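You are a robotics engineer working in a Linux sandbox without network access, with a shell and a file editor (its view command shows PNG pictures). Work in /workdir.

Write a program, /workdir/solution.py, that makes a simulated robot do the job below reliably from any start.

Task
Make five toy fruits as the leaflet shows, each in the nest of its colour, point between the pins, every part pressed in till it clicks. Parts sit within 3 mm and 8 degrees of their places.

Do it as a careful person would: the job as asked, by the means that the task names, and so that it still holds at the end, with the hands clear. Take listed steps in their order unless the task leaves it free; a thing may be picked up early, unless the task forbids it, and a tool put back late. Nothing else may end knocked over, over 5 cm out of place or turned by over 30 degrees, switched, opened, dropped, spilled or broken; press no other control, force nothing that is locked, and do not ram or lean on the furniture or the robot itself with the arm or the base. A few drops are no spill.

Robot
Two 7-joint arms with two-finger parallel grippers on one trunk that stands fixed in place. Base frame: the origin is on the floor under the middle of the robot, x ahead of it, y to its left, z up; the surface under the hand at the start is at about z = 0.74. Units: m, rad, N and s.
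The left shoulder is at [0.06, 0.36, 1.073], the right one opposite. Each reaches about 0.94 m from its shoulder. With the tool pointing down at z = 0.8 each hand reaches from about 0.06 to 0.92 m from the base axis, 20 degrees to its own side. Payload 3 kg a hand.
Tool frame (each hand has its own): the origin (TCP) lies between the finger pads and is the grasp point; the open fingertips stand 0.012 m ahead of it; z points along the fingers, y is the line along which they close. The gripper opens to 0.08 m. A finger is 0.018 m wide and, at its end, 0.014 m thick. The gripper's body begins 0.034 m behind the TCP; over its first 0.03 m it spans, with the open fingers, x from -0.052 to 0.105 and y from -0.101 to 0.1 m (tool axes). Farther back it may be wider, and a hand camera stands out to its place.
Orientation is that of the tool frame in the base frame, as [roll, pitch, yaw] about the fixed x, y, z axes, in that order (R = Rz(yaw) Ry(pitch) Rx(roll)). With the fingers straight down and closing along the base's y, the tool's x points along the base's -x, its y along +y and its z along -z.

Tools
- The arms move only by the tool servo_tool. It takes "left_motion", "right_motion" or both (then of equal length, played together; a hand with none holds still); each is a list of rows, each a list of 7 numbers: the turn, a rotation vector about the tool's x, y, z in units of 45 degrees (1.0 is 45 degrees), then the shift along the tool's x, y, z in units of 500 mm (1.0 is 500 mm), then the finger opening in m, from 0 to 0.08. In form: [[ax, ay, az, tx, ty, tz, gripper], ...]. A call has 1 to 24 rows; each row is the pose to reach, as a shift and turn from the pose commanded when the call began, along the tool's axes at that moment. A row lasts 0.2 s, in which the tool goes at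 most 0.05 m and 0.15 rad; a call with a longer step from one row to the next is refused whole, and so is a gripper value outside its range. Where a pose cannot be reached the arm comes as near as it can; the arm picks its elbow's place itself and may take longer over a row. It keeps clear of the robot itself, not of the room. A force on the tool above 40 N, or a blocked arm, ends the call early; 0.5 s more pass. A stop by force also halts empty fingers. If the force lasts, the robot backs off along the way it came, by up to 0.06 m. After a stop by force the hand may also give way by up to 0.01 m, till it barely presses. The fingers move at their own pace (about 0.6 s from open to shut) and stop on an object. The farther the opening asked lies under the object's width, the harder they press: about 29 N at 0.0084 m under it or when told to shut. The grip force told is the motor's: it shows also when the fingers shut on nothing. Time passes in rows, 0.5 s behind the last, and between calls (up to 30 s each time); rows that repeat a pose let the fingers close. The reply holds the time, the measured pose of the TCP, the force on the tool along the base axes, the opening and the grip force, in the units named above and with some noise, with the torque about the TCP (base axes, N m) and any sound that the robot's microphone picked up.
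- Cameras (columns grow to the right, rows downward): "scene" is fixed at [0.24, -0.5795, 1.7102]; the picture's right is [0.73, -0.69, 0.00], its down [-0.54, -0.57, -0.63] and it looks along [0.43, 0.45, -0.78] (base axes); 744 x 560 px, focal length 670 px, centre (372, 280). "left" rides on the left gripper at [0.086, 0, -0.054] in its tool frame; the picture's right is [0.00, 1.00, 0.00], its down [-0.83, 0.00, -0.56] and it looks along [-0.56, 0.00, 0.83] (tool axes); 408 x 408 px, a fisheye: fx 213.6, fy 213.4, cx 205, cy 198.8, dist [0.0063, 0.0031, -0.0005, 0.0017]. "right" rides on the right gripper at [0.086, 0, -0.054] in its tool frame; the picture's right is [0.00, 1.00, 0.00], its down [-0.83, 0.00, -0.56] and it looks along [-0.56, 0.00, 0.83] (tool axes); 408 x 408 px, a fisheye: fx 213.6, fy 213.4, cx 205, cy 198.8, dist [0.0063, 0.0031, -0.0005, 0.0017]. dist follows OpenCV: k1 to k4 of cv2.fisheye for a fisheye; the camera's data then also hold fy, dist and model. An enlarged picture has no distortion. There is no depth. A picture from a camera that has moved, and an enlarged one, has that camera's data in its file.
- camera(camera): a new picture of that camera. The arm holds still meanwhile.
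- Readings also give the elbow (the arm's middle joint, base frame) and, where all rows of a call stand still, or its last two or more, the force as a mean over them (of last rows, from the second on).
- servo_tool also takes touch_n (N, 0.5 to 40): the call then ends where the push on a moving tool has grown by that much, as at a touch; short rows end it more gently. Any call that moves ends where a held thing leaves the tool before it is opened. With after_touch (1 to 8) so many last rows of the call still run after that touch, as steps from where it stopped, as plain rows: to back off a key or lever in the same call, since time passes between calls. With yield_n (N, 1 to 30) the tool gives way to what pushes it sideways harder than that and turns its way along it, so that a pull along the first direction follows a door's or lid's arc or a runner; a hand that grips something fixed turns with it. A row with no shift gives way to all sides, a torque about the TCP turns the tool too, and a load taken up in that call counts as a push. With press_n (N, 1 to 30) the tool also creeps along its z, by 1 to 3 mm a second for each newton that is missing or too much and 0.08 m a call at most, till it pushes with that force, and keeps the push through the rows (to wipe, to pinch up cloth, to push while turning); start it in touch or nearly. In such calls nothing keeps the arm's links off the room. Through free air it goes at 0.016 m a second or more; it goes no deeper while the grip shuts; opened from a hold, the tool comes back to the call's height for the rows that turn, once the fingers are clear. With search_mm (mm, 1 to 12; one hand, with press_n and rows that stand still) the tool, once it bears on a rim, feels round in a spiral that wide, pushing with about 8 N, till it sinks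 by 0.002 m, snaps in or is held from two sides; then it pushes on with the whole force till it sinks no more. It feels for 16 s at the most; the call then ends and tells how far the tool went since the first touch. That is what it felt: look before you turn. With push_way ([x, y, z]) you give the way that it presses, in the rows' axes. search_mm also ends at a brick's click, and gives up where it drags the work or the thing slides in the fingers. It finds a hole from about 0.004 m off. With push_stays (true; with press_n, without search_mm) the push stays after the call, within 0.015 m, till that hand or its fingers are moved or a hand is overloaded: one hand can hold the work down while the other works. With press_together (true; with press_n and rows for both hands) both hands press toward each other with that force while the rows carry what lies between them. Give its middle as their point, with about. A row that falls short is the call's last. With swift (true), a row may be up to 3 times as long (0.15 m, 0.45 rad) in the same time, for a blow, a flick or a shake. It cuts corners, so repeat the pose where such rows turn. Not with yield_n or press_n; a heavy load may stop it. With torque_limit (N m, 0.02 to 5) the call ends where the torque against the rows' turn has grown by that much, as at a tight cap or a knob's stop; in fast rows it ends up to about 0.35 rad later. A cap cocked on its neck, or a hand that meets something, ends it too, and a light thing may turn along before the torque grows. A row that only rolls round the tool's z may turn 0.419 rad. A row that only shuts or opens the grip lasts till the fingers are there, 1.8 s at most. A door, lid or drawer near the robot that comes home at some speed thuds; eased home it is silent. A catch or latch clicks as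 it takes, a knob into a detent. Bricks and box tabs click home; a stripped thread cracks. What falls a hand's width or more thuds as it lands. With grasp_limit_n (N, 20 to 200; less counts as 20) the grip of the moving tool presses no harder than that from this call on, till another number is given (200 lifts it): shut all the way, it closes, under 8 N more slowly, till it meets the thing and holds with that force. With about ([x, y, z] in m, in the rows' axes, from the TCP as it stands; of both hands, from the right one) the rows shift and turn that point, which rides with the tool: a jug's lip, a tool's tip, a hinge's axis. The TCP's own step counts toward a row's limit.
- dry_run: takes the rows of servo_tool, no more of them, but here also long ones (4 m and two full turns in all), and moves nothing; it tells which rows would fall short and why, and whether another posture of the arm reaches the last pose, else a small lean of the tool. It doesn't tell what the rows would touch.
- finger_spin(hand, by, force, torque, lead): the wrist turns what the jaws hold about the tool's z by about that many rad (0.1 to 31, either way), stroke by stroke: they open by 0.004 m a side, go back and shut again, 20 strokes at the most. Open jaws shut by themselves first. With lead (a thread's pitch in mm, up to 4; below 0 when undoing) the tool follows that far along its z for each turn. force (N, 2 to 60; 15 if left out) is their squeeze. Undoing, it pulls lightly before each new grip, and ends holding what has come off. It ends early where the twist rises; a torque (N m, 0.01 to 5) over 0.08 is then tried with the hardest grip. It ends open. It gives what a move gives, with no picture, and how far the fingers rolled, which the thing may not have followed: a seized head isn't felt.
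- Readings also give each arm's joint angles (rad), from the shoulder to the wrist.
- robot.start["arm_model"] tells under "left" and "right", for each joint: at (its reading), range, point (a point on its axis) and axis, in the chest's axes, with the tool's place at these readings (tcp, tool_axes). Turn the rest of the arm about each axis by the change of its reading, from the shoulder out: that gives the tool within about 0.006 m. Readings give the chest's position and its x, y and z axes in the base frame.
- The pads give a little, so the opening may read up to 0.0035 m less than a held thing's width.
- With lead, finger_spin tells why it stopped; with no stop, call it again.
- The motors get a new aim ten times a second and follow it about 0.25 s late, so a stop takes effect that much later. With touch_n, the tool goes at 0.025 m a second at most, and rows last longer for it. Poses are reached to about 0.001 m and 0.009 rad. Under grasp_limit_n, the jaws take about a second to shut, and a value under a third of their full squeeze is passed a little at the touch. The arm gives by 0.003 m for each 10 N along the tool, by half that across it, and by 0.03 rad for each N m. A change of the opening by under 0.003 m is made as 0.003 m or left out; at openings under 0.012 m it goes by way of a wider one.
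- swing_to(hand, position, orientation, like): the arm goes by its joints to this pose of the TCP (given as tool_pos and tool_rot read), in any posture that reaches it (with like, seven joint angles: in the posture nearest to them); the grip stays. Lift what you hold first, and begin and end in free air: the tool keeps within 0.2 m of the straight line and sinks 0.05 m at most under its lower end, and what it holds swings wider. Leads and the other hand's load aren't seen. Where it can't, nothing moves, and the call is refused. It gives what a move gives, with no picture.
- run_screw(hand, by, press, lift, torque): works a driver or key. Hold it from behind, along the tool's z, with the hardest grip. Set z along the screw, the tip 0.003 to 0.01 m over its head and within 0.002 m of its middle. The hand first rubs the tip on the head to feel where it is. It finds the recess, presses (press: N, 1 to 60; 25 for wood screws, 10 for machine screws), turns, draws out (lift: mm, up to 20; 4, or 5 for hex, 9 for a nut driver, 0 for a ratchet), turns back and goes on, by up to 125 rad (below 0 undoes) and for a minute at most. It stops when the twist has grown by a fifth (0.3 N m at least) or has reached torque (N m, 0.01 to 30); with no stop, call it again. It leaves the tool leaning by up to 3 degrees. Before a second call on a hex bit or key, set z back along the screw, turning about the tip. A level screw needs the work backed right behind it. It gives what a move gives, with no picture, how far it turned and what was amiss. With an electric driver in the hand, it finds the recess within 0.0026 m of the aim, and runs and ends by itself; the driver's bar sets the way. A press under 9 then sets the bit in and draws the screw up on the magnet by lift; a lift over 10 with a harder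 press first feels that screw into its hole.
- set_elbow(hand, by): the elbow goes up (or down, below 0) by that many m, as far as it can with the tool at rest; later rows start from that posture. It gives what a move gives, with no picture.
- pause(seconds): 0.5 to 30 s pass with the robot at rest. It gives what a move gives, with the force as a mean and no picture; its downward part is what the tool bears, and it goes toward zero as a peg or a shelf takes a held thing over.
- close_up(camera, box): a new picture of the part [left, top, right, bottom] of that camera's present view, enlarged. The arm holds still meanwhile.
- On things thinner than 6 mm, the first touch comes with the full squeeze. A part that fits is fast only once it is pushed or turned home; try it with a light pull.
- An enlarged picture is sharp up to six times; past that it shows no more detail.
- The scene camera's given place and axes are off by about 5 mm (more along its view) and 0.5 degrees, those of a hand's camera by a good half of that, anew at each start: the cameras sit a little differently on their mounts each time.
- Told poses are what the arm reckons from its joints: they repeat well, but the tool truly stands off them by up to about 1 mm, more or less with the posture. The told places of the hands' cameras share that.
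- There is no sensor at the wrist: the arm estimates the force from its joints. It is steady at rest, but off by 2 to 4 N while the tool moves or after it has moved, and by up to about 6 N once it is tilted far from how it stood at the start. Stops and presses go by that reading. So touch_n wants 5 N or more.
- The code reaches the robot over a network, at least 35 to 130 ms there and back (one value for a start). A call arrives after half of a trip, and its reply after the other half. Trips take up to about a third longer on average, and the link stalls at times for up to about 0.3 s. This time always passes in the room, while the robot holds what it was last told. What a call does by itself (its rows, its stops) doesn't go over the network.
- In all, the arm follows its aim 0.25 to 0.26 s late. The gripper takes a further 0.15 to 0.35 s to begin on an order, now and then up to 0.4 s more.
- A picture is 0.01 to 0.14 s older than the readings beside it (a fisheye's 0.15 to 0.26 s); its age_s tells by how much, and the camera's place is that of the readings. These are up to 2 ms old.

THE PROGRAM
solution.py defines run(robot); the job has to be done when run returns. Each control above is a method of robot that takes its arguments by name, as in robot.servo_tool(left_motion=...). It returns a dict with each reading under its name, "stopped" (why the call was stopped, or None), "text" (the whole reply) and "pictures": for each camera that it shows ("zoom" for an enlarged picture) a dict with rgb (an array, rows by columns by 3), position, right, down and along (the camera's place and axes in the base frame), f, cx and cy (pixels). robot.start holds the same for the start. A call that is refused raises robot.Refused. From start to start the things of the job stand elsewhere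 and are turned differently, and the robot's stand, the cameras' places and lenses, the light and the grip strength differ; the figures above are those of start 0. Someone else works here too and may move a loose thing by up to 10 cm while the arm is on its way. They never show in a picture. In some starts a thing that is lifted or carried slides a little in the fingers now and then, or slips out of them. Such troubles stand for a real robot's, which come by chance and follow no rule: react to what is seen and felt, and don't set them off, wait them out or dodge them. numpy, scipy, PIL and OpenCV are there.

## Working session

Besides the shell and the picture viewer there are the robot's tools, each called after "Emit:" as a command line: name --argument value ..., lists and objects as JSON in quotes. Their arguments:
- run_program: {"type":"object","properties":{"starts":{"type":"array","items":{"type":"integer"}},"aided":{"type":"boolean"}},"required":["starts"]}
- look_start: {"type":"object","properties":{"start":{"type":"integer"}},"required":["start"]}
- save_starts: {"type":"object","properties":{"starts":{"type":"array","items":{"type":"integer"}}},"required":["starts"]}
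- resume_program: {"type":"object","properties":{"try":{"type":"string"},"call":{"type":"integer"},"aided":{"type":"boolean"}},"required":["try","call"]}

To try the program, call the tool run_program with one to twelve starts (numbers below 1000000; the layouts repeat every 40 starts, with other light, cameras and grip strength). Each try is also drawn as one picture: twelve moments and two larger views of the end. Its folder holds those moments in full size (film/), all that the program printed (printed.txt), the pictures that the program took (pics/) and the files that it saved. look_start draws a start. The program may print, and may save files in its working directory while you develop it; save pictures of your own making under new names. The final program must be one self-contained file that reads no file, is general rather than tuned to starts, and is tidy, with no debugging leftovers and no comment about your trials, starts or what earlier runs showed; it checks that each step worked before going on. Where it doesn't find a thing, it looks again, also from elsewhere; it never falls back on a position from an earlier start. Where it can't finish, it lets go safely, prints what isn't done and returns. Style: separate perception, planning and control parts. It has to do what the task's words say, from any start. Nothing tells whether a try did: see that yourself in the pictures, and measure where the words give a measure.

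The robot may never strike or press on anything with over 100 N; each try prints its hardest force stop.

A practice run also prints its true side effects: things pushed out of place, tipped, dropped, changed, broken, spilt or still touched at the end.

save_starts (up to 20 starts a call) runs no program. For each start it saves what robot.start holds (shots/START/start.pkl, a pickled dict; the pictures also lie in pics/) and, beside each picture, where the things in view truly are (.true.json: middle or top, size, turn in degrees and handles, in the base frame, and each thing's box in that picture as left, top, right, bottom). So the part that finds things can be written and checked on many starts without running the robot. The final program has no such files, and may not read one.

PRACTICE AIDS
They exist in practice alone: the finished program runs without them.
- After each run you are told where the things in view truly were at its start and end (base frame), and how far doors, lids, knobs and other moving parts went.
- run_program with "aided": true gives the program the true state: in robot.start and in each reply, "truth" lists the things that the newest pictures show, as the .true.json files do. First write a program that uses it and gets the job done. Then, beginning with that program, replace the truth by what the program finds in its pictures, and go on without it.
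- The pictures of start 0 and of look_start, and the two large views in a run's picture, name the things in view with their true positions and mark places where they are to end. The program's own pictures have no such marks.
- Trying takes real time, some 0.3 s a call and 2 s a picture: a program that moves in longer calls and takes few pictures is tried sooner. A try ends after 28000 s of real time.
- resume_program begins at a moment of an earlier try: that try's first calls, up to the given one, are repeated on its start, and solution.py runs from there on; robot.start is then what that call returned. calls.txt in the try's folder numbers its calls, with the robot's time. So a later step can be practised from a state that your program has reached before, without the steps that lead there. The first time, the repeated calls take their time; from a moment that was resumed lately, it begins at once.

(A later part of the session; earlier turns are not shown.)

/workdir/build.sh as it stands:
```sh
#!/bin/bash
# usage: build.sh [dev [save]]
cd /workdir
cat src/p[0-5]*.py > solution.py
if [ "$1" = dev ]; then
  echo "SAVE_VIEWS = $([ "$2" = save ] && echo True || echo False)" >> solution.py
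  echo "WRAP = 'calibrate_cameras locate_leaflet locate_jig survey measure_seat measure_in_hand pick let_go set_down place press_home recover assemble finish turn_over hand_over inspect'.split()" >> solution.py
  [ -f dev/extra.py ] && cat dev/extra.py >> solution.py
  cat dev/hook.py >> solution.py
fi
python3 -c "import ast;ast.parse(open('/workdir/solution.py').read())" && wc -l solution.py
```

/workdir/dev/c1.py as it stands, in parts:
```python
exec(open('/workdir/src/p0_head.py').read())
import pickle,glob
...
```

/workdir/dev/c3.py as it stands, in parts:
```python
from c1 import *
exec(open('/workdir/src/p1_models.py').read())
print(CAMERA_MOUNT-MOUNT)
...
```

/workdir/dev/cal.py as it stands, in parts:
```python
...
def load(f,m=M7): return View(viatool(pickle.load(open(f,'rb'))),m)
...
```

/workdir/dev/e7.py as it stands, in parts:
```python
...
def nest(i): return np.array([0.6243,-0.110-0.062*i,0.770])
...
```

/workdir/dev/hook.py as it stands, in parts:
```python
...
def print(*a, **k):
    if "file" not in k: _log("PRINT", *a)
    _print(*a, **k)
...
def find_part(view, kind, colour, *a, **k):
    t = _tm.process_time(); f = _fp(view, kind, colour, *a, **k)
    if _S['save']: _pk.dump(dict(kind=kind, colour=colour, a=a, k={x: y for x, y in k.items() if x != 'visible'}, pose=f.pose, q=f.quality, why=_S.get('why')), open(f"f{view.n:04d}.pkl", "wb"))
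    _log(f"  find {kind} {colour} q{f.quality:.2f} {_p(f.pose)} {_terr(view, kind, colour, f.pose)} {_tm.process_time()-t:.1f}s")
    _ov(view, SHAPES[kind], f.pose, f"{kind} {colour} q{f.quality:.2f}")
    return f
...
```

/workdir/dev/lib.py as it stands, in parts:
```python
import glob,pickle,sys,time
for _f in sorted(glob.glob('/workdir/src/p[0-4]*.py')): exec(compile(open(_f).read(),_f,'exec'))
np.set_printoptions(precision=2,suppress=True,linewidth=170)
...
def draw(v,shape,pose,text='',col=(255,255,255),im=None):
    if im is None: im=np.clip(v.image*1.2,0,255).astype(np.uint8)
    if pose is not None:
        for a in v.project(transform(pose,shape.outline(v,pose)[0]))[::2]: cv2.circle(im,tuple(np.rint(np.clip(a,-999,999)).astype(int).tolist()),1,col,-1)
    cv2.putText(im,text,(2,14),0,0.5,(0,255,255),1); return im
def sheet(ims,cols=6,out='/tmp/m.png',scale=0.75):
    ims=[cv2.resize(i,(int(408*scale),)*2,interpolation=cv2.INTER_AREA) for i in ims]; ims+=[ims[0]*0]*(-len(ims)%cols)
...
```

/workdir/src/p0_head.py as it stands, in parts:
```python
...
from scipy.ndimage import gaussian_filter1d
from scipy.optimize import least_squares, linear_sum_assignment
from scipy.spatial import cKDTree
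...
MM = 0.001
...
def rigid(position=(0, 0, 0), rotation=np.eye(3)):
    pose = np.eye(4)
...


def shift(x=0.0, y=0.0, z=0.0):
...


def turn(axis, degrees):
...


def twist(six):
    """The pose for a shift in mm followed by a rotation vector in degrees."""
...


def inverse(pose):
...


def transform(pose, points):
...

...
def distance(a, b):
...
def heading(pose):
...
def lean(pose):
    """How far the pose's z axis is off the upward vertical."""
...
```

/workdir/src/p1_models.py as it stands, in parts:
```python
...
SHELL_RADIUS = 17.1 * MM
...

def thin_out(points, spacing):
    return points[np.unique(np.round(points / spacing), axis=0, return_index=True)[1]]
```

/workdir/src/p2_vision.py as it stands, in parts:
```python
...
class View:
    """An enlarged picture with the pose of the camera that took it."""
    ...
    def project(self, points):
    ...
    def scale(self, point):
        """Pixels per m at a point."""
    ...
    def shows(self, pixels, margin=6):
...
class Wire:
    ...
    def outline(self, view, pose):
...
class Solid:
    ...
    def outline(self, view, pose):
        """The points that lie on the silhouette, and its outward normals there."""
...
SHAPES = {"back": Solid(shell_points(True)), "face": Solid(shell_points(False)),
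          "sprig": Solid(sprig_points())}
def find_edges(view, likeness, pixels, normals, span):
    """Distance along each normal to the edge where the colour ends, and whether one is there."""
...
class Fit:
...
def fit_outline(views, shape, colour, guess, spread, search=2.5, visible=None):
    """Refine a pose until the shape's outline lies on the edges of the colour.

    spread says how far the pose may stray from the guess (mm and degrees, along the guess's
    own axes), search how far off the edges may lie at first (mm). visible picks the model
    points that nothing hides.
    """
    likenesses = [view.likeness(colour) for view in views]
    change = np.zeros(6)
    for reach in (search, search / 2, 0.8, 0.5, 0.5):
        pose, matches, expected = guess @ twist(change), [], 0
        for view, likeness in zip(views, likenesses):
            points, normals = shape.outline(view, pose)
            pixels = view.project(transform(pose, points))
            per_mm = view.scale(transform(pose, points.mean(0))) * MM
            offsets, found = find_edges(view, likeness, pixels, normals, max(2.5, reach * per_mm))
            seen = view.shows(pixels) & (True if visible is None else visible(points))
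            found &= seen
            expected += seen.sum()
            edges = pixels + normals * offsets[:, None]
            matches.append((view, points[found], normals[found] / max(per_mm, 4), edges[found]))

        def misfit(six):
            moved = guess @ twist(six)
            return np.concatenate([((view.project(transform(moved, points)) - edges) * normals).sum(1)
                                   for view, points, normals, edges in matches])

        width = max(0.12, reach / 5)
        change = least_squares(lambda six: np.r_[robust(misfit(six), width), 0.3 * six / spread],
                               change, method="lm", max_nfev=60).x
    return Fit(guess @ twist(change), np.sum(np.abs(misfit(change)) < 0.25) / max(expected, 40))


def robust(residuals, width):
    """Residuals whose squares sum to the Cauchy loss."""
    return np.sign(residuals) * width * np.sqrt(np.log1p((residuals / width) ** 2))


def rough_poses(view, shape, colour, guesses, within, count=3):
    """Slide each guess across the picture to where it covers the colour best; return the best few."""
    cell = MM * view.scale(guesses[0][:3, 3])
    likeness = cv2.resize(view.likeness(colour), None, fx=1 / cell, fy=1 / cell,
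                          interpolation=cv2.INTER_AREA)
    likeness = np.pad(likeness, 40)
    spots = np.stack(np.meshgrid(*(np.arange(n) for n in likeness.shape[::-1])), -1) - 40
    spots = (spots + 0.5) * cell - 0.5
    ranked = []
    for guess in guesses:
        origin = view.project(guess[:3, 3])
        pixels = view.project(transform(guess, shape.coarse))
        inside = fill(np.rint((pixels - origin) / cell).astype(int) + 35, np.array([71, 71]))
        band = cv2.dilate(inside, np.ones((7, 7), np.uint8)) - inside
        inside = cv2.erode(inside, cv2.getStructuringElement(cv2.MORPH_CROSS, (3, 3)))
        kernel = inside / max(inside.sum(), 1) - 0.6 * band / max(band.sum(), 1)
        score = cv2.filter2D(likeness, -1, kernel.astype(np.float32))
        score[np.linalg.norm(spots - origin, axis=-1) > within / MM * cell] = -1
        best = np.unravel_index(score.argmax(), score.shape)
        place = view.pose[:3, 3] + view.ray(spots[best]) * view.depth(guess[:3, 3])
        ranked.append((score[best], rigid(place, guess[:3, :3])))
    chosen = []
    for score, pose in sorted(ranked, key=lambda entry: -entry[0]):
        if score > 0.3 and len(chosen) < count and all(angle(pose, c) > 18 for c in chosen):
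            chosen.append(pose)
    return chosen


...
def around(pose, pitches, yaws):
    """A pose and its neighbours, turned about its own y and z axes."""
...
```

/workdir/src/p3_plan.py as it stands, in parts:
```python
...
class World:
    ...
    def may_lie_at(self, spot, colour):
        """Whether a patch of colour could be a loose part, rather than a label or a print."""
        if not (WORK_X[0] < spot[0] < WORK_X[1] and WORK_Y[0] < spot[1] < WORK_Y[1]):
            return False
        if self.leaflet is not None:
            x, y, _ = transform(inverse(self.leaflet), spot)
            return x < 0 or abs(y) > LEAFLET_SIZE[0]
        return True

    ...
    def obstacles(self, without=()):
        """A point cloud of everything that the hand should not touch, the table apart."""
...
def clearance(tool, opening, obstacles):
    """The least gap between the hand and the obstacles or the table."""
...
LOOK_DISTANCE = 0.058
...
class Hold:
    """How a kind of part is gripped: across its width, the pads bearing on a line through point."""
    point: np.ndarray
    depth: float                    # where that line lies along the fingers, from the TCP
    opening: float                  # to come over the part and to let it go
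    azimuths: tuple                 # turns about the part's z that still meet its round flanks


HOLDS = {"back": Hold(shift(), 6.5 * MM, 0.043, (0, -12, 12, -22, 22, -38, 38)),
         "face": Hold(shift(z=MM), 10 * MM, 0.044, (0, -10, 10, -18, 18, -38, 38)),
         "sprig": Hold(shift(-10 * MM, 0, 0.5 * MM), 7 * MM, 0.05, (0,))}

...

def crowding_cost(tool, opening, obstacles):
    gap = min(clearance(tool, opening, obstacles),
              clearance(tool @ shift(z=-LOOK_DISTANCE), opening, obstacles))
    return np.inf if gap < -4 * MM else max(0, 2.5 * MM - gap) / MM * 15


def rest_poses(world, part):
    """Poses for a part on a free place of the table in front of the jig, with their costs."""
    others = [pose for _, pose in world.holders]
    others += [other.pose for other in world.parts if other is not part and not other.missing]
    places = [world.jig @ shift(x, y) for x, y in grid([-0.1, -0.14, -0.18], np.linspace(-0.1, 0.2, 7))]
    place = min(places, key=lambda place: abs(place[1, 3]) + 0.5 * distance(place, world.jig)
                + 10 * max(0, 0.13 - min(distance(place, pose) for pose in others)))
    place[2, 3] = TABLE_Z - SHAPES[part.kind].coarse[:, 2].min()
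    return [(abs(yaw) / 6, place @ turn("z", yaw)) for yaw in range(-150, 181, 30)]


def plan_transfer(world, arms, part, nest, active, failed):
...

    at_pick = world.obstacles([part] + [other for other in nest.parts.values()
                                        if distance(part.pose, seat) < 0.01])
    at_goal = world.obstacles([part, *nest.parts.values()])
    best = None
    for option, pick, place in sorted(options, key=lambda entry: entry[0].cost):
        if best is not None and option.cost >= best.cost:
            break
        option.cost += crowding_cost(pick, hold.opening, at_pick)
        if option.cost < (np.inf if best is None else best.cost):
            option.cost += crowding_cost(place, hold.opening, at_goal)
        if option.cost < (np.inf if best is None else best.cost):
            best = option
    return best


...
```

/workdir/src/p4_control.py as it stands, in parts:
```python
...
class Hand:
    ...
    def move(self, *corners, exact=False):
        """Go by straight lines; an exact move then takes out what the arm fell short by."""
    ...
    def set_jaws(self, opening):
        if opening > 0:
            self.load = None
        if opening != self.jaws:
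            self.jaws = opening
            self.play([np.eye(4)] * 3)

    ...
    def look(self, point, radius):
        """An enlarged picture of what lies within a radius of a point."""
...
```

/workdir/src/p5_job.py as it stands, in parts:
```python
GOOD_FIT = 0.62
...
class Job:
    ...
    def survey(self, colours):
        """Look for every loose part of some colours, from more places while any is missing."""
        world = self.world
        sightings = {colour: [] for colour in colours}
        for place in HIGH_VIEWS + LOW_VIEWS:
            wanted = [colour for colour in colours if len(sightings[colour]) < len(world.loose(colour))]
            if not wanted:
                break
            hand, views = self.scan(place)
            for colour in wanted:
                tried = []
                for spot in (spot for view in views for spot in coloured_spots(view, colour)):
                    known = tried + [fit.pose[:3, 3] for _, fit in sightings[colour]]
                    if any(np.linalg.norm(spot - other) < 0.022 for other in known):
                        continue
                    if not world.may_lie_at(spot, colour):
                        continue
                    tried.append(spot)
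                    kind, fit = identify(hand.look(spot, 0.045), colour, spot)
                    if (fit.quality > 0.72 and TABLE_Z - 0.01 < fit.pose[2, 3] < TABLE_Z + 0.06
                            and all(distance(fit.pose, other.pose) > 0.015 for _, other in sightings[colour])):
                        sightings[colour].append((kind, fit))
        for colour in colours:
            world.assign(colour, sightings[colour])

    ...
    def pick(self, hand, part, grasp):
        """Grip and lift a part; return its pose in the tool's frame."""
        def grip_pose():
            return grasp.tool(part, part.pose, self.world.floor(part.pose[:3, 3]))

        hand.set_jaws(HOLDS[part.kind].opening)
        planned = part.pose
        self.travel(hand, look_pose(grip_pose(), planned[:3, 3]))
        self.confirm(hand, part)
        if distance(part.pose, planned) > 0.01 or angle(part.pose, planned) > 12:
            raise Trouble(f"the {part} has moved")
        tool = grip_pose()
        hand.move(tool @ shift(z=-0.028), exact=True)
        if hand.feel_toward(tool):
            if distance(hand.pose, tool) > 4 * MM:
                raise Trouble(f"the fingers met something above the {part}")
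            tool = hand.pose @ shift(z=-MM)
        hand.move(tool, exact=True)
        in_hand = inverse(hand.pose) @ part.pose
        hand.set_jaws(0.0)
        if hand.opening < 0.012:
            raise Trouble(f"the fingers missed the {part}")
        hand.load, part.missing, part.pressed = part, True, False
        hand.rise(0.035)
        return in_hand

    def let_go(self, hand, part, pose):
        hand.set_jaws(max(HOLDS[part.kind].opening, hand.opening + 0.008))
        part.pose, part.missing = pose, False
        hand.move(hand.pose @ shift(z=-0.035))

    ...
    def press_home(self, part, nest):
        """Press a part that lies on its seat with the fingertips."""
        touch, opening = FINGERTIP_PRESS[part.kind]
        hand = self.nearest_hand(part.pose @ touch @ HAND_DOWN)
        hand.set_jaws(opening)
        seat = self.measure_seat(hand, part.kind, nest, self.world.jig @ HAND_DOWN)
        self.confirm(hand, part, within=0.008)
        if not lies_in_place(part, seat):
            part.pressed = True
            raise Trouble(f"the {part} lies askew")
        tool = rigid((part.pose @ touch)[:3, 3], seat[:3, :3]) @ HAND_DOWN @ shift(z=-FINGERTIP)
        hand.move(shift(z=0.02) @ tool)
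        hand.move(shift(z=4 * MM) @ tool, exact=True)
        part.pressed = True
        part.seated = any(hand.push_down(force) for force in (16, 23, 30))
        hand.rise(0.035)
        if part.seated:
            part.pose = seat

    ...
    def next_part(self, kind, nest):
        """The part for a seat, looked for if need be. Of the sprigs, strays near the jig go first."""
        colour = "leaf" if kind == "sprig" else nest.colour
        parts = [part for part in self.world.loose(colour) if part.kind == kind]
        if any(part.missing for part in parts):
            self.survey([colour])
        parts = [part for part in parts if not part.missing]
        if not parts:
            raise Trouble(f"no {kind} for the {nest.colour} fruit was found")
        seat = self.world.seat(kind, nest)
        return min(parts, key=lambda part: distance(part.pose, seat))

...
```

View /tmp/m.png

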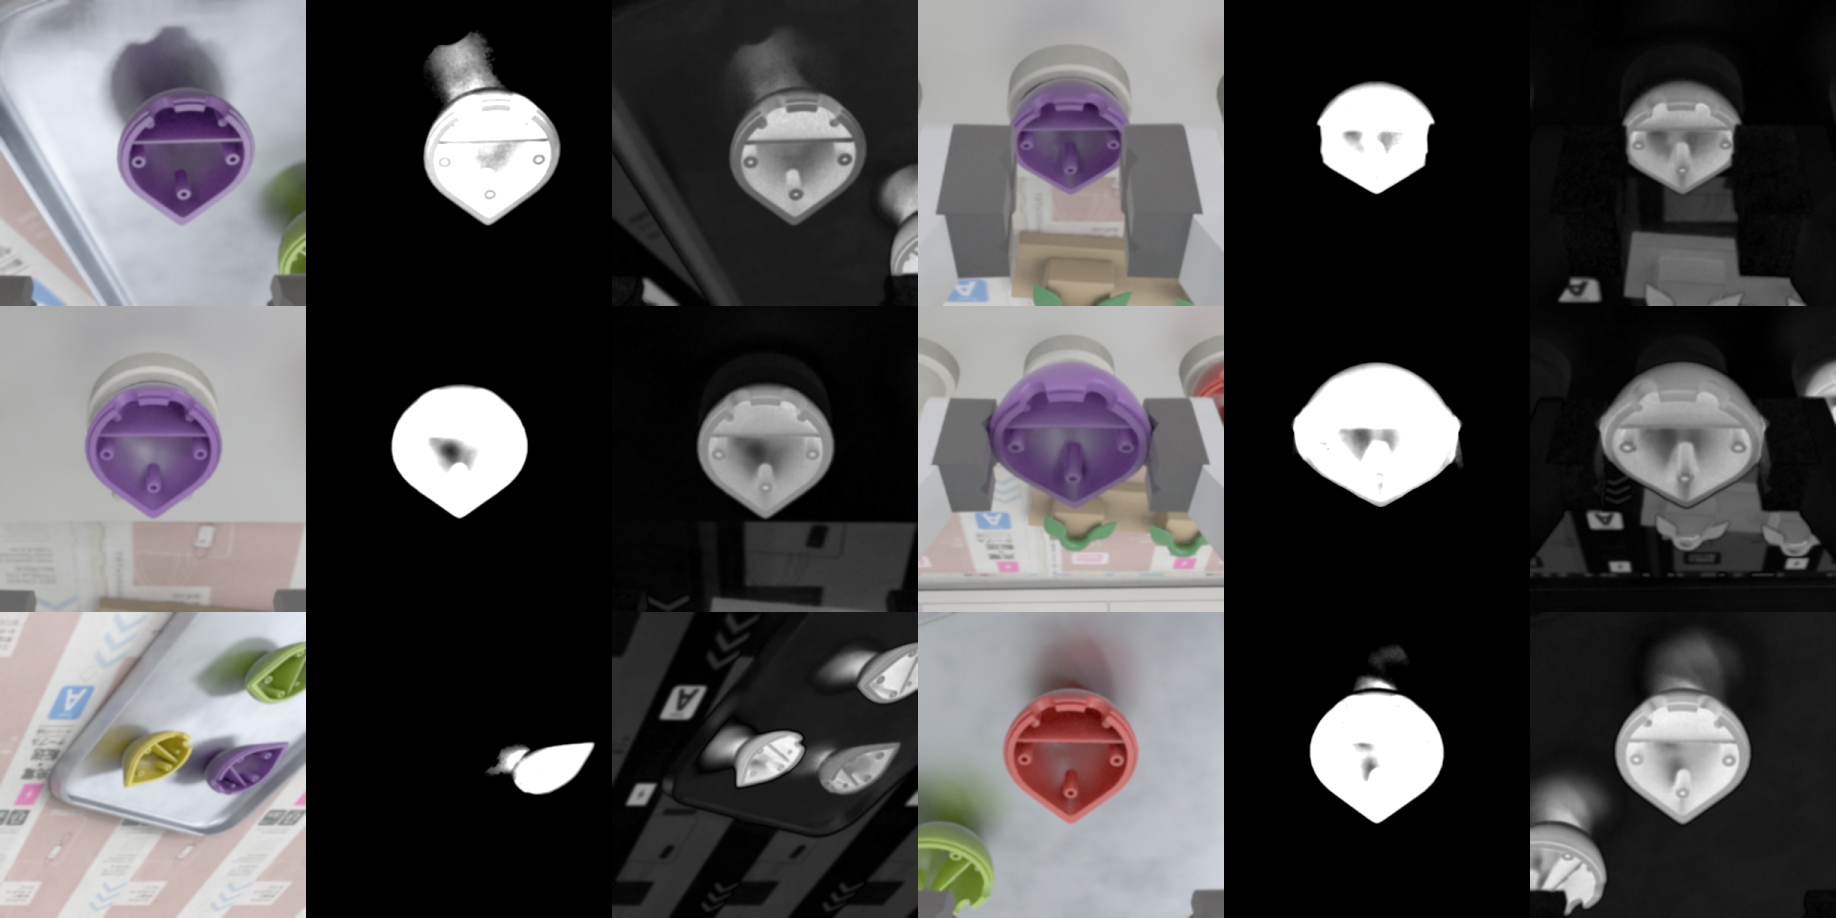

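```bash
cd /workdir && cat > /tmp/a.py <<'EOF'
import sys; sys.path.insert(0,'/workdir/dev')
from lib import *
d=pickle.load(open(f'/workdir/runs/013_start7/v0195.pkl','rb'))
v=View(dict(rgb=d['rgb'],f=d['focal'],cx=d['centre'][0]+.5,cy=d['centre'][1]+.5),d['pose'],np.ones(3,np.float32))
g=rigid([.6166,.1094,.754])@turn('z',147.1)@turn('y',3.8)
ims=[]
P=lambda T:(np.round(T[:3,3]*1e3,1),round(heading(T),1),round(lean(T),1))
for p in rough_poses(v,SHAPES['back'],'purple',around(g,[0],[-20,20]),0.02):
    ims.append(draw(v,SHAPES['back'],p,'rough')); print(P(p))
    for i in range(3):
        f=fit_outline([v],SHAPES['back'],'purple',p,np.array([4,4,4,2,2,10])); p=f.pose; print('  ',P(p),f.quality); ims.append(draw(v,SHAPES['back'],p,f'{f.quality:.2f}'))
print([ (t['name'],t['centre'],t['yaw']) for t in (d['truth']['things'] if isinstance(d['truth'],dict) else d['truth']) if 'purple back' in t['name']])
sheet(ims,4,scale=1)
EOF
python3 /tmp/a.py
```

```text
(array([610.7, 103.7, 755.6]), np.float64(147.1), np.float64(3.8))
   (array([613.4, 102.1, 760.2]), np.float64(141.4), np.float64(5.5)) 0.6356589147286822
   (array([613.3, 102.1, 760.1]), np.float64(146.2), np.float64(2.0)) 0.7769230769230769
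   (array([613.3, 102.2, 759.8]), np.float64(146.1), np.float64(1.4)) 0.7709923664122137
(array([610.2, 102.9, 755.7]), np.float64(127.1), np.float64(3.8))
   (array([613.4, 102.1, 760.2]), np.float64(141.1), np.float64(5.3)) 0.6511627906976745
   (array([613.3, 102.1, 760.1]), np.float64(146.2), np.float64(1.9)) 0.7769230769230769
   (array([613.3, 102.2, 759.8]), np.float64(146.1), np.float64(1.3)) 0.7786259541984732
(array([610.7, 103.7, 755.6]), np.float64(167.1), np.float64(3.8))
   (array([613.4, 102.1, 760.3]), np.float64(153.6), np.float64(4.9)) 0.627906976744186
   (array([613.3, 102.1, 760.1]), np.float64(146.3), np.float64(1.9)) 0.7692307692307693
   (array([613.3, 102.2, 759.8]), np.float64(146.1), np.float64(1.3)) 0.7786259541984732
[('purple back shell', [0.611, 0.104, 0.752], 56.0)]
```

View /tmp/m.png

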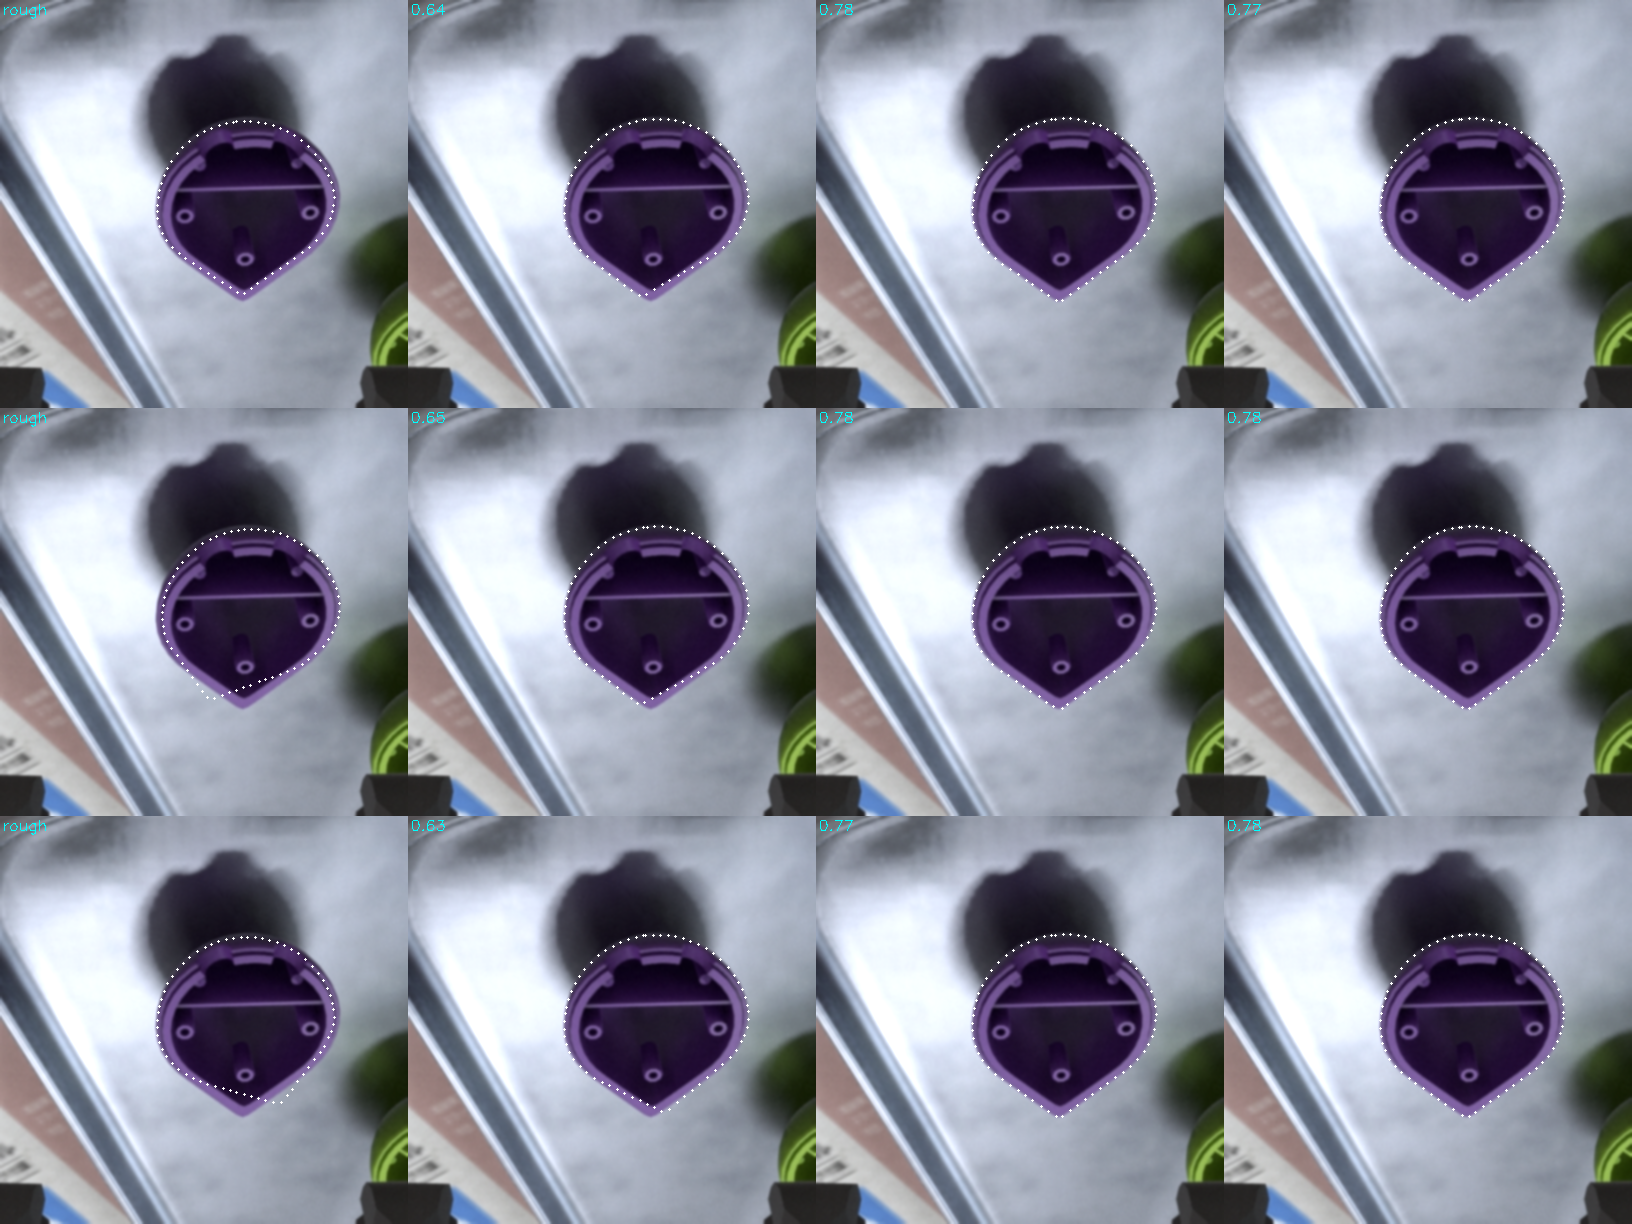

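```bash
cd /workdir && python3 - <<'EOF'
import re
def sub(f,a,b,cnt=1):
    s=open(f).read(); assert s.count(a)>=1,(f,a); open(f,'w').write(s.replace(a,b,cnt))
f='src/p2_vision.py'
s=open(f).read()
i=s.index("    likenesses = [view.likeness(colour) for view in views]"); j=s.index("def rough_poses")
s=s[:i]+'''    likenesses = [view.likeness(colour) for view in views]
    change, stiffness = np.zeros(6), (0.3 / np.array(spread)) ** 2
    for reach in (search, search, search / 2, search / 2, 0.8, 0.5, 0.5):
        pose, matches, expected = guess @ twist(change), [], 0
        for view, likeness in zip(views, likenesses):
            points, normals = shape.outline(view, pose)
            pixels = view.project(transform(pose, points))
            per_mm = view.scale(transform(pose, points.mean(0))) * MM
            offsets, found = find_edges(view, likeness, pixels, normals, max(2.5, reach * per_mm))
            seen = view.shows(pixels) & (True if visible is None else visible(points))
            found &= seen
            expected += seen.sum()
            edges = pixels + normals * offsets[:, None]
            matches.append((view, points[found], normals[found] / max(per_mm, 4), edges[found]))

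        def misfit(six):
            moved = guess @ twist(six)
            return np.concatenate([((view.project(transform(moved, points)) - edges) * normals).sum(1)
                                   for view, points, normals, edges in matches])

        misfits = misfit(change)
        slopes = np.stack([misfit(change + step) - misfits for step in 0.01 * np.eye(6)], 1) / 0.01
        step = np.zeros(6)
        for width in np.geomspace(reach, max(0.12, reach / 5), 12):
            weighted = slopes.T / (1 + ((misfits + slopes @ step) / width) ** 2)
            step = -np.linalg.solve(weighted @ slopes + np.diag(stiffness),
                                    weighted @ misfits + stiffness * change)
        change = change + step
    return Fit(guess @ twist(change), np.sum(np.abs(misfit(change)) < 0.25) / max(expected, 40))


'''+s[j:]
open(f,'w').write(s)
sub('src/p0_head.py',"import least_squares, linear_sum_assignment","import linear_sum_assignment")
sub('src/p1_models.py','''def thin_out(points, spacing):
    return''','''def thin_out(points, spacing):
    """One point for each cell of a grid: the one that lies farthest out."""
    points = points[np.argsort(-np.linalg.norm(points, axis=1))]
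    return''')
EOF
python3 /tmp/a.py; cat dev/t1.py | head -60; cat dev/t2.py dev/t3.py
```

```text
(array([610.7, 103.7, 755.6]), np.float64(147.1), np.float64(3.8))
   (array([613. , 102.2, 759.8]), np.float64(146.1), np.float64(2.3)) 0.823076923076923
   (array([613. , 102.2, 759.7]), np.float64(146.0), np.float64(2.1)) 0.7769230769230769
   (array([612.9, 102.2, 759.7]), np.float64(146.0), np.float64(2.2)) 0.8153846153846154
(array([610.2, 102.9, 755.7]), np.float64(127.1), np.float64(3.8))
   (array([613.1, 102.2, 759.8]), np.float64(146.0), np.float64(1.9)) 0.7829457364341085
   (array([613.1, 102.2, 759.7]), np.float64(146.1), np.float64(1.8)) 0.7984496124031008
   (array([613. , 102.2, 759.7]), np.float64(146.1), np.float64(1.9)) 0.751937984496124
(array([610.7, 103.7, 755.6]), np.float64(167.1), np.float64(3.8))
   (array([613. , 102.2, 759.8]), np.float64(146.2), np.float64(2.1)) 0.8372093023255814
   (array([613. , 102.2, 759.7]), np.float64(146.1), np.float64(2.0)) 0.7596899224806202
   (array([613. , 102.2, 759.7]), np.float64(146.1), np.float64(2.0)) 0.7441860465116279
[('purple back shell', [0.611, 0.104, 0.752], 56.0)]
from lib import *
M=pickle.load(open('dev/mounts.pk','rb')); R={}; bad=[]
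for s in (1,2,6,14,15,18):
    parts=pickle.load(open(f'runs/012_start{s}/parts.pk','rb')); wh={h:white_balance(pickle.load(open(f'runs/012_start{s}/over_{h}.pkl','rb'))['rgb'][40:230,60:350]) for h in('left','right')}; print(s,wh)
    for f in sorted(glob.glob(f'runs/012_start{s}/[th]*_[0-9]*.pkl')):
        h=pickle.load(open(f,'rb'))['hand']; v=loadview(f,M[s,h],wh[h]); k,c,T=truepose(parts[int(f.split('_')[-1][:-4])])
        t0=time.time(); r=fit_outline([v],SHAPES[k],c,T@twist(np.array([1,-1,1,2,-2,4.])),np.array([5,5,5,5,5,10.]))
        e=np.r_[(r.pose-T)[:3,3]@T[:3,:3]*1e3,rotation_vector(inverse(T)@r.pose),r.quality,time.time()-t0]
        R.setdefault((k,f.split('/')[-1].split('_')[0]),[]).append(e); bad.append((r.quality,draw(v,SHAPES[k],r.pose,f'{s} {r.quality:.2f}')))
for k in sorted(R): a=np.array(R[k]); print(k,len(a)); print('  mean',a.mean(0),'\n  std ',a.std(0),'\n  max ',abs(a-a.mean(0)).max(0))
bad.sort(key=lambda e:e[0]); sheet([b[1] for b in bad[:18]])
from lib import *
M=pickle.load(open('dev/mounts.pk','rb')); R={}; bad=[]; rng=np.random.default_rng(0)
for s in (1,2,6,14,15,18):
    parts=pickle.load(open(f'runs/012_start{s}/parts.pk','rb')); wh={h:white_balance(pickle.load(open(f'runs/012_start{s}/over_{h}.pkl','rb'))['rgb'][40:230,60:350]) for h in('left','right')}
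    for f in sorted(glob.glob(f'runs/012_start{s}/[thf]*_[0-9]*.pkl')):
        h=pickle.load(open(f,'rb'))['hand']; v=loadview(f,M[s,h],wh[h]); k,c,T=truepose(parts[int(f.split('_')[-1][:-4])])
        if not v.shows(v.project(transform(T,SHAPES[k].coarse))).all(): continue
        l=transform(inverse(v.tool@CAMERA_MOUNT),T[:3,3]); 
        if l[1]/l[2]>0.17: continue
        t0=time.time(); p=T[:3,3]+rng.uniform(-6,6,3)*MM; r=find_part(v,k,c,[rigid(p)@turn('z',a) for a in range(0,360,10)],0.02)
        e=np.r_[(r.pose-T)[:3,3]@T[:3,:3]*1e3,rotation_vector(inverse(T)@r.pose),r.quality,time.time()-t0,looks_hollow(v,r.pose)]
        R.setdefault((k,f.split('/')[-1].split('_')[0]),[]).append(e); bad.append((r.quality-abs(e[5])/30,draw(v,SHAPES[k],r.pose,f'{s} {r.quality:.2f} {e[:6].round()}')))
for k in sorted(R): a=np.array(R[k]); print(k,len(a)); print('  mean',a.mean(0),'\n  std ',a.std(0),'\n  min ',a.min(0),'\n  max ',a.max(0))
bad.sort(key=lambda e:e[0]); sheet([b[1] for b in bad[:18]])
from lib import *
M=pickle.load(open('dev/mounts.pk','rb'))
for s in (1,2,6,14,15,18):
    for h in ('left','right'):
        for names in (['44'],['80a','80b']):
            V=[loadview(f'runs/012_start{s}/pad_{h}_{n}.pkl') for n in names]
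            for v in V: v.pose=CAMERA_MOUNT
            r=calibrate_mount(V,V[0].opening); D=r.pose@inverse(CAMERA_MOUNT@twist(M[s,h])); P=np.array([0,0,0.055])
            print(s,h,names,round(r.quality,2),(transform(D,P)-P)*1e3,rotation_vector(D),end=' | ')
        print()
    v=loadview(f'runs/012_start{s}/farjig.pkl',M[s,'right']); t=time.time(); j=rough_jig([v]); r=fit_jig(v,j,6); print('   jig',j[:3,3]*1e3,heading(j),r.pose[:3,3]*1e3,heading(r.pose),r.quality,label_colours(v,r.pose),time.time()-t)
```

```bash
cd /workdir && python3 dev/t2.py; python3 dev/t3.py
```

```text
('back', 'far') 17
  mean [ 0.35 -0.56 -0.09 -0.26  0.01 -0.08  0.91  0.31  1.  ] 
  std  [1.01 1.05 1.27 0.95 0.67 0.48 0.06 0.1  0.  ] 
  min  [-1.58 -3.26 -3.39 -1.57 -1.33 -1.19  0.76  0.25  1.  ] 
  max  [2.6  0.62 1.92 2.54 1.26 0.83 0.97 0.57 1.  ]
('back', 'hover') 18
  mean [ 0.57  0.17  0.31 -0.08  0.31 -0.18  0.91  0.32  1.  ] 
  std  [0.57 0.42 0.59 0.26 0.56 0.4  0.05 0.11 0.  ] 
  min  [-0.55 -0.84 -1.48 -0.54 -0.23 -0.81  0.82  0.24  1.  ] 
  max  [1.59 0.82 1.29 0.42 1.49 0.44 0.98 0.51 1.  ]
('back', 'top') 18
  mean [ 0.56  0.08 -0.1  -1.07 -0.31 -0.27  0.95  0.24  1.  ] 
  std  [0.54 0.37 0.66 1.03 0.96 0.52 0.03 0.01 0.  ] 
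  min  [-0.63 -0.53 -1.65 -3.41 -2.07 -1.28  0.9   0.23  1.  ] 
  max  [1.34 0.82 1.38 0.97 1.83 0.62 0.99 0.25 1.  ]
('face', 'far') 24
  mean [ 1.18  0.16 -0.65  0.03  0.64 -0.02  0.95  0.29  0.  ] 
  std  [1.2  1.01 1.62 0.49 0.53 0.41 0.03 0.02 0.  ] 
  min  [-1.37 -2.47 -3.38 -0.79 -0.84 -0.71  0.86  0.26  0.  ] 
  max  [3.28 1.87 1.67 1.09 1.83 0.63 0.99 0.34 0.  ]
('face', 'hover') 18
  mean [ 0.11 -0.09  0.11  0.25  1.24  0.14  0.93  0.26  0.  ] 
  std  [0.56 0.49 0.62 0.42 0.34 0.54 0.02 0.05 0.  ] 
  min  [-0.82 -1.24 -1.23 -0.23  0.45 -0.96  0.89  0.24  0.  ] 
  max  [1.29 0.68 1.02 1.26 2.   1.03 0.96 0.48 0.  ]
('face', 'top') 18
  mean [ 0.32 -0.03  0.26  0.76  2.31  0.33  0.94  0.24  0.  ] 
  std  [0.38 0.47 1.06 1.36 0.95 0.37 0.03 0.   0.  ] 
  min  [-0.18 -1.19 -2.21 -0.96  0.67 -0.59  0.86  0.24  0.  ] 
  max  [1.01 0.48 1.53 4.3  3.93 0.93 0.99 0.25 0.  ]
('sprig', 'hover') 12
  mean [-0.01  0.04  0.2  -0.17  0.18 -0.05  0.99  0.2   1.  ] 
  std  [0.35 0.73 0.5  0.24 0.19 0.16 0.01 0.   0.  ] 
  min  [-0.8  -1.25 -0.74 -0.5  -0.09 -0.28  0.98  0.2   1.  ] 
  max  [0.36 1.31 0.74 0.29 0.56 0.26 1.   0.21 1.  ]
('sprig', 'top') 12
  mean [-0.08  0.08  0.74  0.64  0.98  0.21  0.95  0.2   1.  ] 
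  std  [0.32 0.65 0.51 0.32 0.71 0.16 0.02 0.   0.  ] 
  min  [-0.7  -0.98 -0.34  0.17  0.17 -0.15  0.93  0.19  1.  ] 
  max  [0.35 1.46 1.32 1.04 2.36 0.44 0.99 0.2  1.  ]
1 left ['44'] 1.0 [-0.36 -0.15  0.64] [-0.09 -0.31  0.15] | 1 left ['80a', '80b'] 0.94 [-0.14 -0.08  0.54] [-0.15 -0.17  0.02] | 
1 right ['44'] 0.94 [-0.11  0.17 -0.68] [-0.06 -0.11  0.33] | 1 right ['80a', '80b'] 1.0 [-0.03  0.18 -0.64] [-0.07  0.04  0.29] | 
   jig [ 630. -184.  752.] 0.0 [ 630.12 -183.89  751.75] 0.041990907802866205 0.9888888888888889 ['orange', 'yellow', 'red', 'purple', 'green'] 0.15143656730651855
2 left ['44'] 1.0 [ 0.12 -0.08 -0.08] [-0.04 -0.07 -0.21] | 2 left ['80a', '80b'] 1.0 [ 0.06 -0.03 -0.05] [-0.03 -0.02 -0.25] | 
2 right ['44'] 0.99 [0.17 0.26 0.09] [-0.09 -0.07 -0.19] | 2 right ['80a', '80b'] 0.96 [0.02 0.26 0.23] [-0.1   0.08 -0.04] | 
   jig [ 632. -134.  752.] 0.0 [ 630.51 -133.78  752.15] -0.05754772106386419 0.9611111111111111 ['orange', 'yellow', 'red', 'purple', 'green'] 0.1481170654296875
6 left ['44'] 1.0 [ 0.15  0.01 -0.  ] [-0.1   0.   -0.14] | 6 left ['80a', '80b'] 0.97 [0.2  0.03 0.02] [-0.12  0.14 -0.17] | 
6 right ['44'] 1.0 [-0.58  0.11 -0.03] [-0.01 -0.29 -0.12] | 6 right ['80a', '80b'] 1.0 [-0.41  0.09 -0.08] [ 0.07 -0.1  -0.01] | 
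   jig [ 580. -134.  752.] 0.0 [ 580.08 -133.2   751.49] -0.10649868903747646 0.9666666666666667 ['orange', 'yellow', 'red', 'purple', 'green'] 0.1496422290802002
14 left ['44'] 1.0 [ 0.27  0.   -0.93] [-0.11 -0.13  0.  ] | 14 left ['80a', '80b'] 0.93 [ 0.09  0.02 -0.8 ] [-0.16 -0.09 -0.08] | 
14 right ['44'] 0.97 [ 0.32  0.03 -0.13] [-0.05  0.3   0.04] | 14 right ['80a', '80b'] 1.0 [-0.02  0.02  0.06] [0.01 0.3  0.11] | 
   jig [ 682. -184.  752.] 0.0 [ 680.66 -184.33  752.21] -0.021350502074410495 0.9555555555555556 ['orange', 'yellow', 'red', 'purple', 'green'] 0.14718222618103027
15 left ['44'] 1.0 [ 0.22 -0.    0.06] [ 0.1  -0.14  0.15] | 15 left ['80a', '80b'] 0.97 [0.17 0.05 0.14] [ 0.11 -0.07 -0.05] | 
15 right ['44'] 0.97 [-0.02 -0.04  0.29] [-0.06  0.1   0.07] | 15 right ['80a', '80b'] 0.9 [-0.02 -0.02  0.32] [-0.04  0.12  0.24] | 
   jig [ 630. -184.  752.] 0.0 [ 629.82 -183.04  751.92] 0.19679102526331915 0.9833333333333333 ['orange', 'yellow', 'red', 'purple', 'green'] 0.14978599548339844
18 left ['44'] 1.0 [-0.03  0.01  0.59] [-0.15 -0.29 -0.13] | 18 left ['80a', '80b'] 1.0 [0.17 0.03 0.52] [-0.17 -0.14 -0.13] | 
18 right ['44'] 0.99 [ 0.11  0.08 -0.12] [-0.14  0.02  0.02] | 18 right ['80a', '80b'] 1.0 [ 0.27  0.03 -0.2 ] [-0.05  0.11  0.09] | 
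   jig [580. -32. 752.] 0.0 [579.63 -33.45 751.84] 0.11823215190752973 0.935672514619883 ['orange', 'yellow', 'red', 'purple', 'green'] 0.14705252647399902
```

```bash
cd /workdir && cat > dev/ed.py <<'EOF'
def sub(f,a,b,cnt=1):
    f='/workdir/src/'+{'0':'p0_head','1':'p1_models','2':'p2_vision','3':'p3_plan','4':'p4_control','5':'p5_job'}.get(f,f)+'.py'
    s=open(f).read(); assert s.count(a)==cnt,(f,s.count(a),a); open(f,'w').write(s.replace(a,b))
def cut(f,a,b,new):
    f='/workdir/src/'+{'0':'p0_head','1':'p1_models','2':'p2_vision','3':'p3_plan','4':'p4_control','5':'p5_job'}.get(f,f)+'.py'
    s=open(f).read(); assert s.count(a)==1,(f,s.count(a),a); i=s.index(a); j=s.index(b,i+1) if b else len(s); open(f,'w').write(s[:i]+new+s[j:])
EOF
cd dev && python3 - <<'EOF'
from ed import *
sub('3','''    opening: float                  # to come over the part and to let it go
''','''    width: float
''')
sub('3','6.5 * MM, 0.043,','6.5 * MM, 2 * SHELL_RADIUS,')
sub('3','10 * MM, 0.044,','10 * MM, 2 * SHELL_RADIUS,')
sub('3','7 * MM, 0.05,','7 * MM, 39.7 * MM,')
cut('3','def crowding_cost','def rest_poses','''def best_opening(tool, width, obstacles):
    """The opening that shares the room fairly between a part and its neighbours, and that room."""
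    openings = width + np.array([9, 7, 5, 3.5]) * MM
    rooms = [min((opening - width) / 2, clearance(tool, opening, obstacles)) for opening in openings]
    return openings[np.argmax(rooms)], max(rooms)


def crowding_cost(tool, width, obstacles):
    gap = min(clearance(tool, width + 4 * MM, obstacles),
              clearance(tool @ shift(z=-LOOK_DISTANCE), 0.06, obstacles))
    return np.inf if gap < -4 * MM else max(0, 2.5 * MM - gap) / MM * 15


''')
sub('3','hold.opening','hold.width',2)
sub('5','''        hand.set_jaws(HOLDS[part.kind].opening)
''','''        hand.set_jaws(0.06)
''')
sub('5','''        tool = grip_pose()
''','''        for other in self.world.parts:
            if other is not part and not (other.seated or other.missing) and distance(other.pose, part.pose) < 0.075:
                fit = find_part(hand.look(other.pose[:3, 3], 0.038), other.kind, other.colour, [other.pose], 0.01)
                if fit.quality > GOOD_FIT:
                    other.pose = fit.pose
        tool = grip_pose()
        hand.set_jaws(best_opening(tool, HOLDS[part.kind].width, self.world.obstacles([part]))[0])
''')
sub('5',"max(HOLDS[part.kind].opening, hand.opening + 0.008)","hand.opening + 7 * MM")
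sub('5','''        hand.set_jaws(opening)
        seat =''','''        hand.set_jaws(0.06)
        seat =''')
sub('5','''        hand.move(shift(z=0.02) @ tool)
''','''        hand.set_jaws(opening)
        hand.move(shift(z=0.02) @ tool)
''')
sub('5',"return min(parts, key=lambda part: distance(part.pose, seat))","return max(parts, key=lambda part: part.pose[1, 3] + (distance(part.pose, seat) < 0.03))")
sub('5','''                    if not world.may_lie_at(spot, colour):
                        continue
''','''                    if not world.may_lie_at(spot, colour) or np.linalg.norm((spot - views[0].pose[:3, 3])[:2]) > 0.36:
                        continue
''')
sub('3','''        if self.leaflet is not None:
            x, y, _ = transform(inverse(self.leaflet), spot)
''','''        for nest in self.nests:
            if nest.colour == colour and np.linalg.norm(spot - (self.jig @ shift(y=nest.offset))[:3, 3]) < 0.02:
                return False
        if self.leaflet is not None:
            x, y, _ = transform(inverse(self.leaflet), spot)
''')
sub('4',"self.jaws = opening","self.jaws = float(opening)")
EOF
cd .. && ./build.sh dev save
```

```text
1368 solution.py
```

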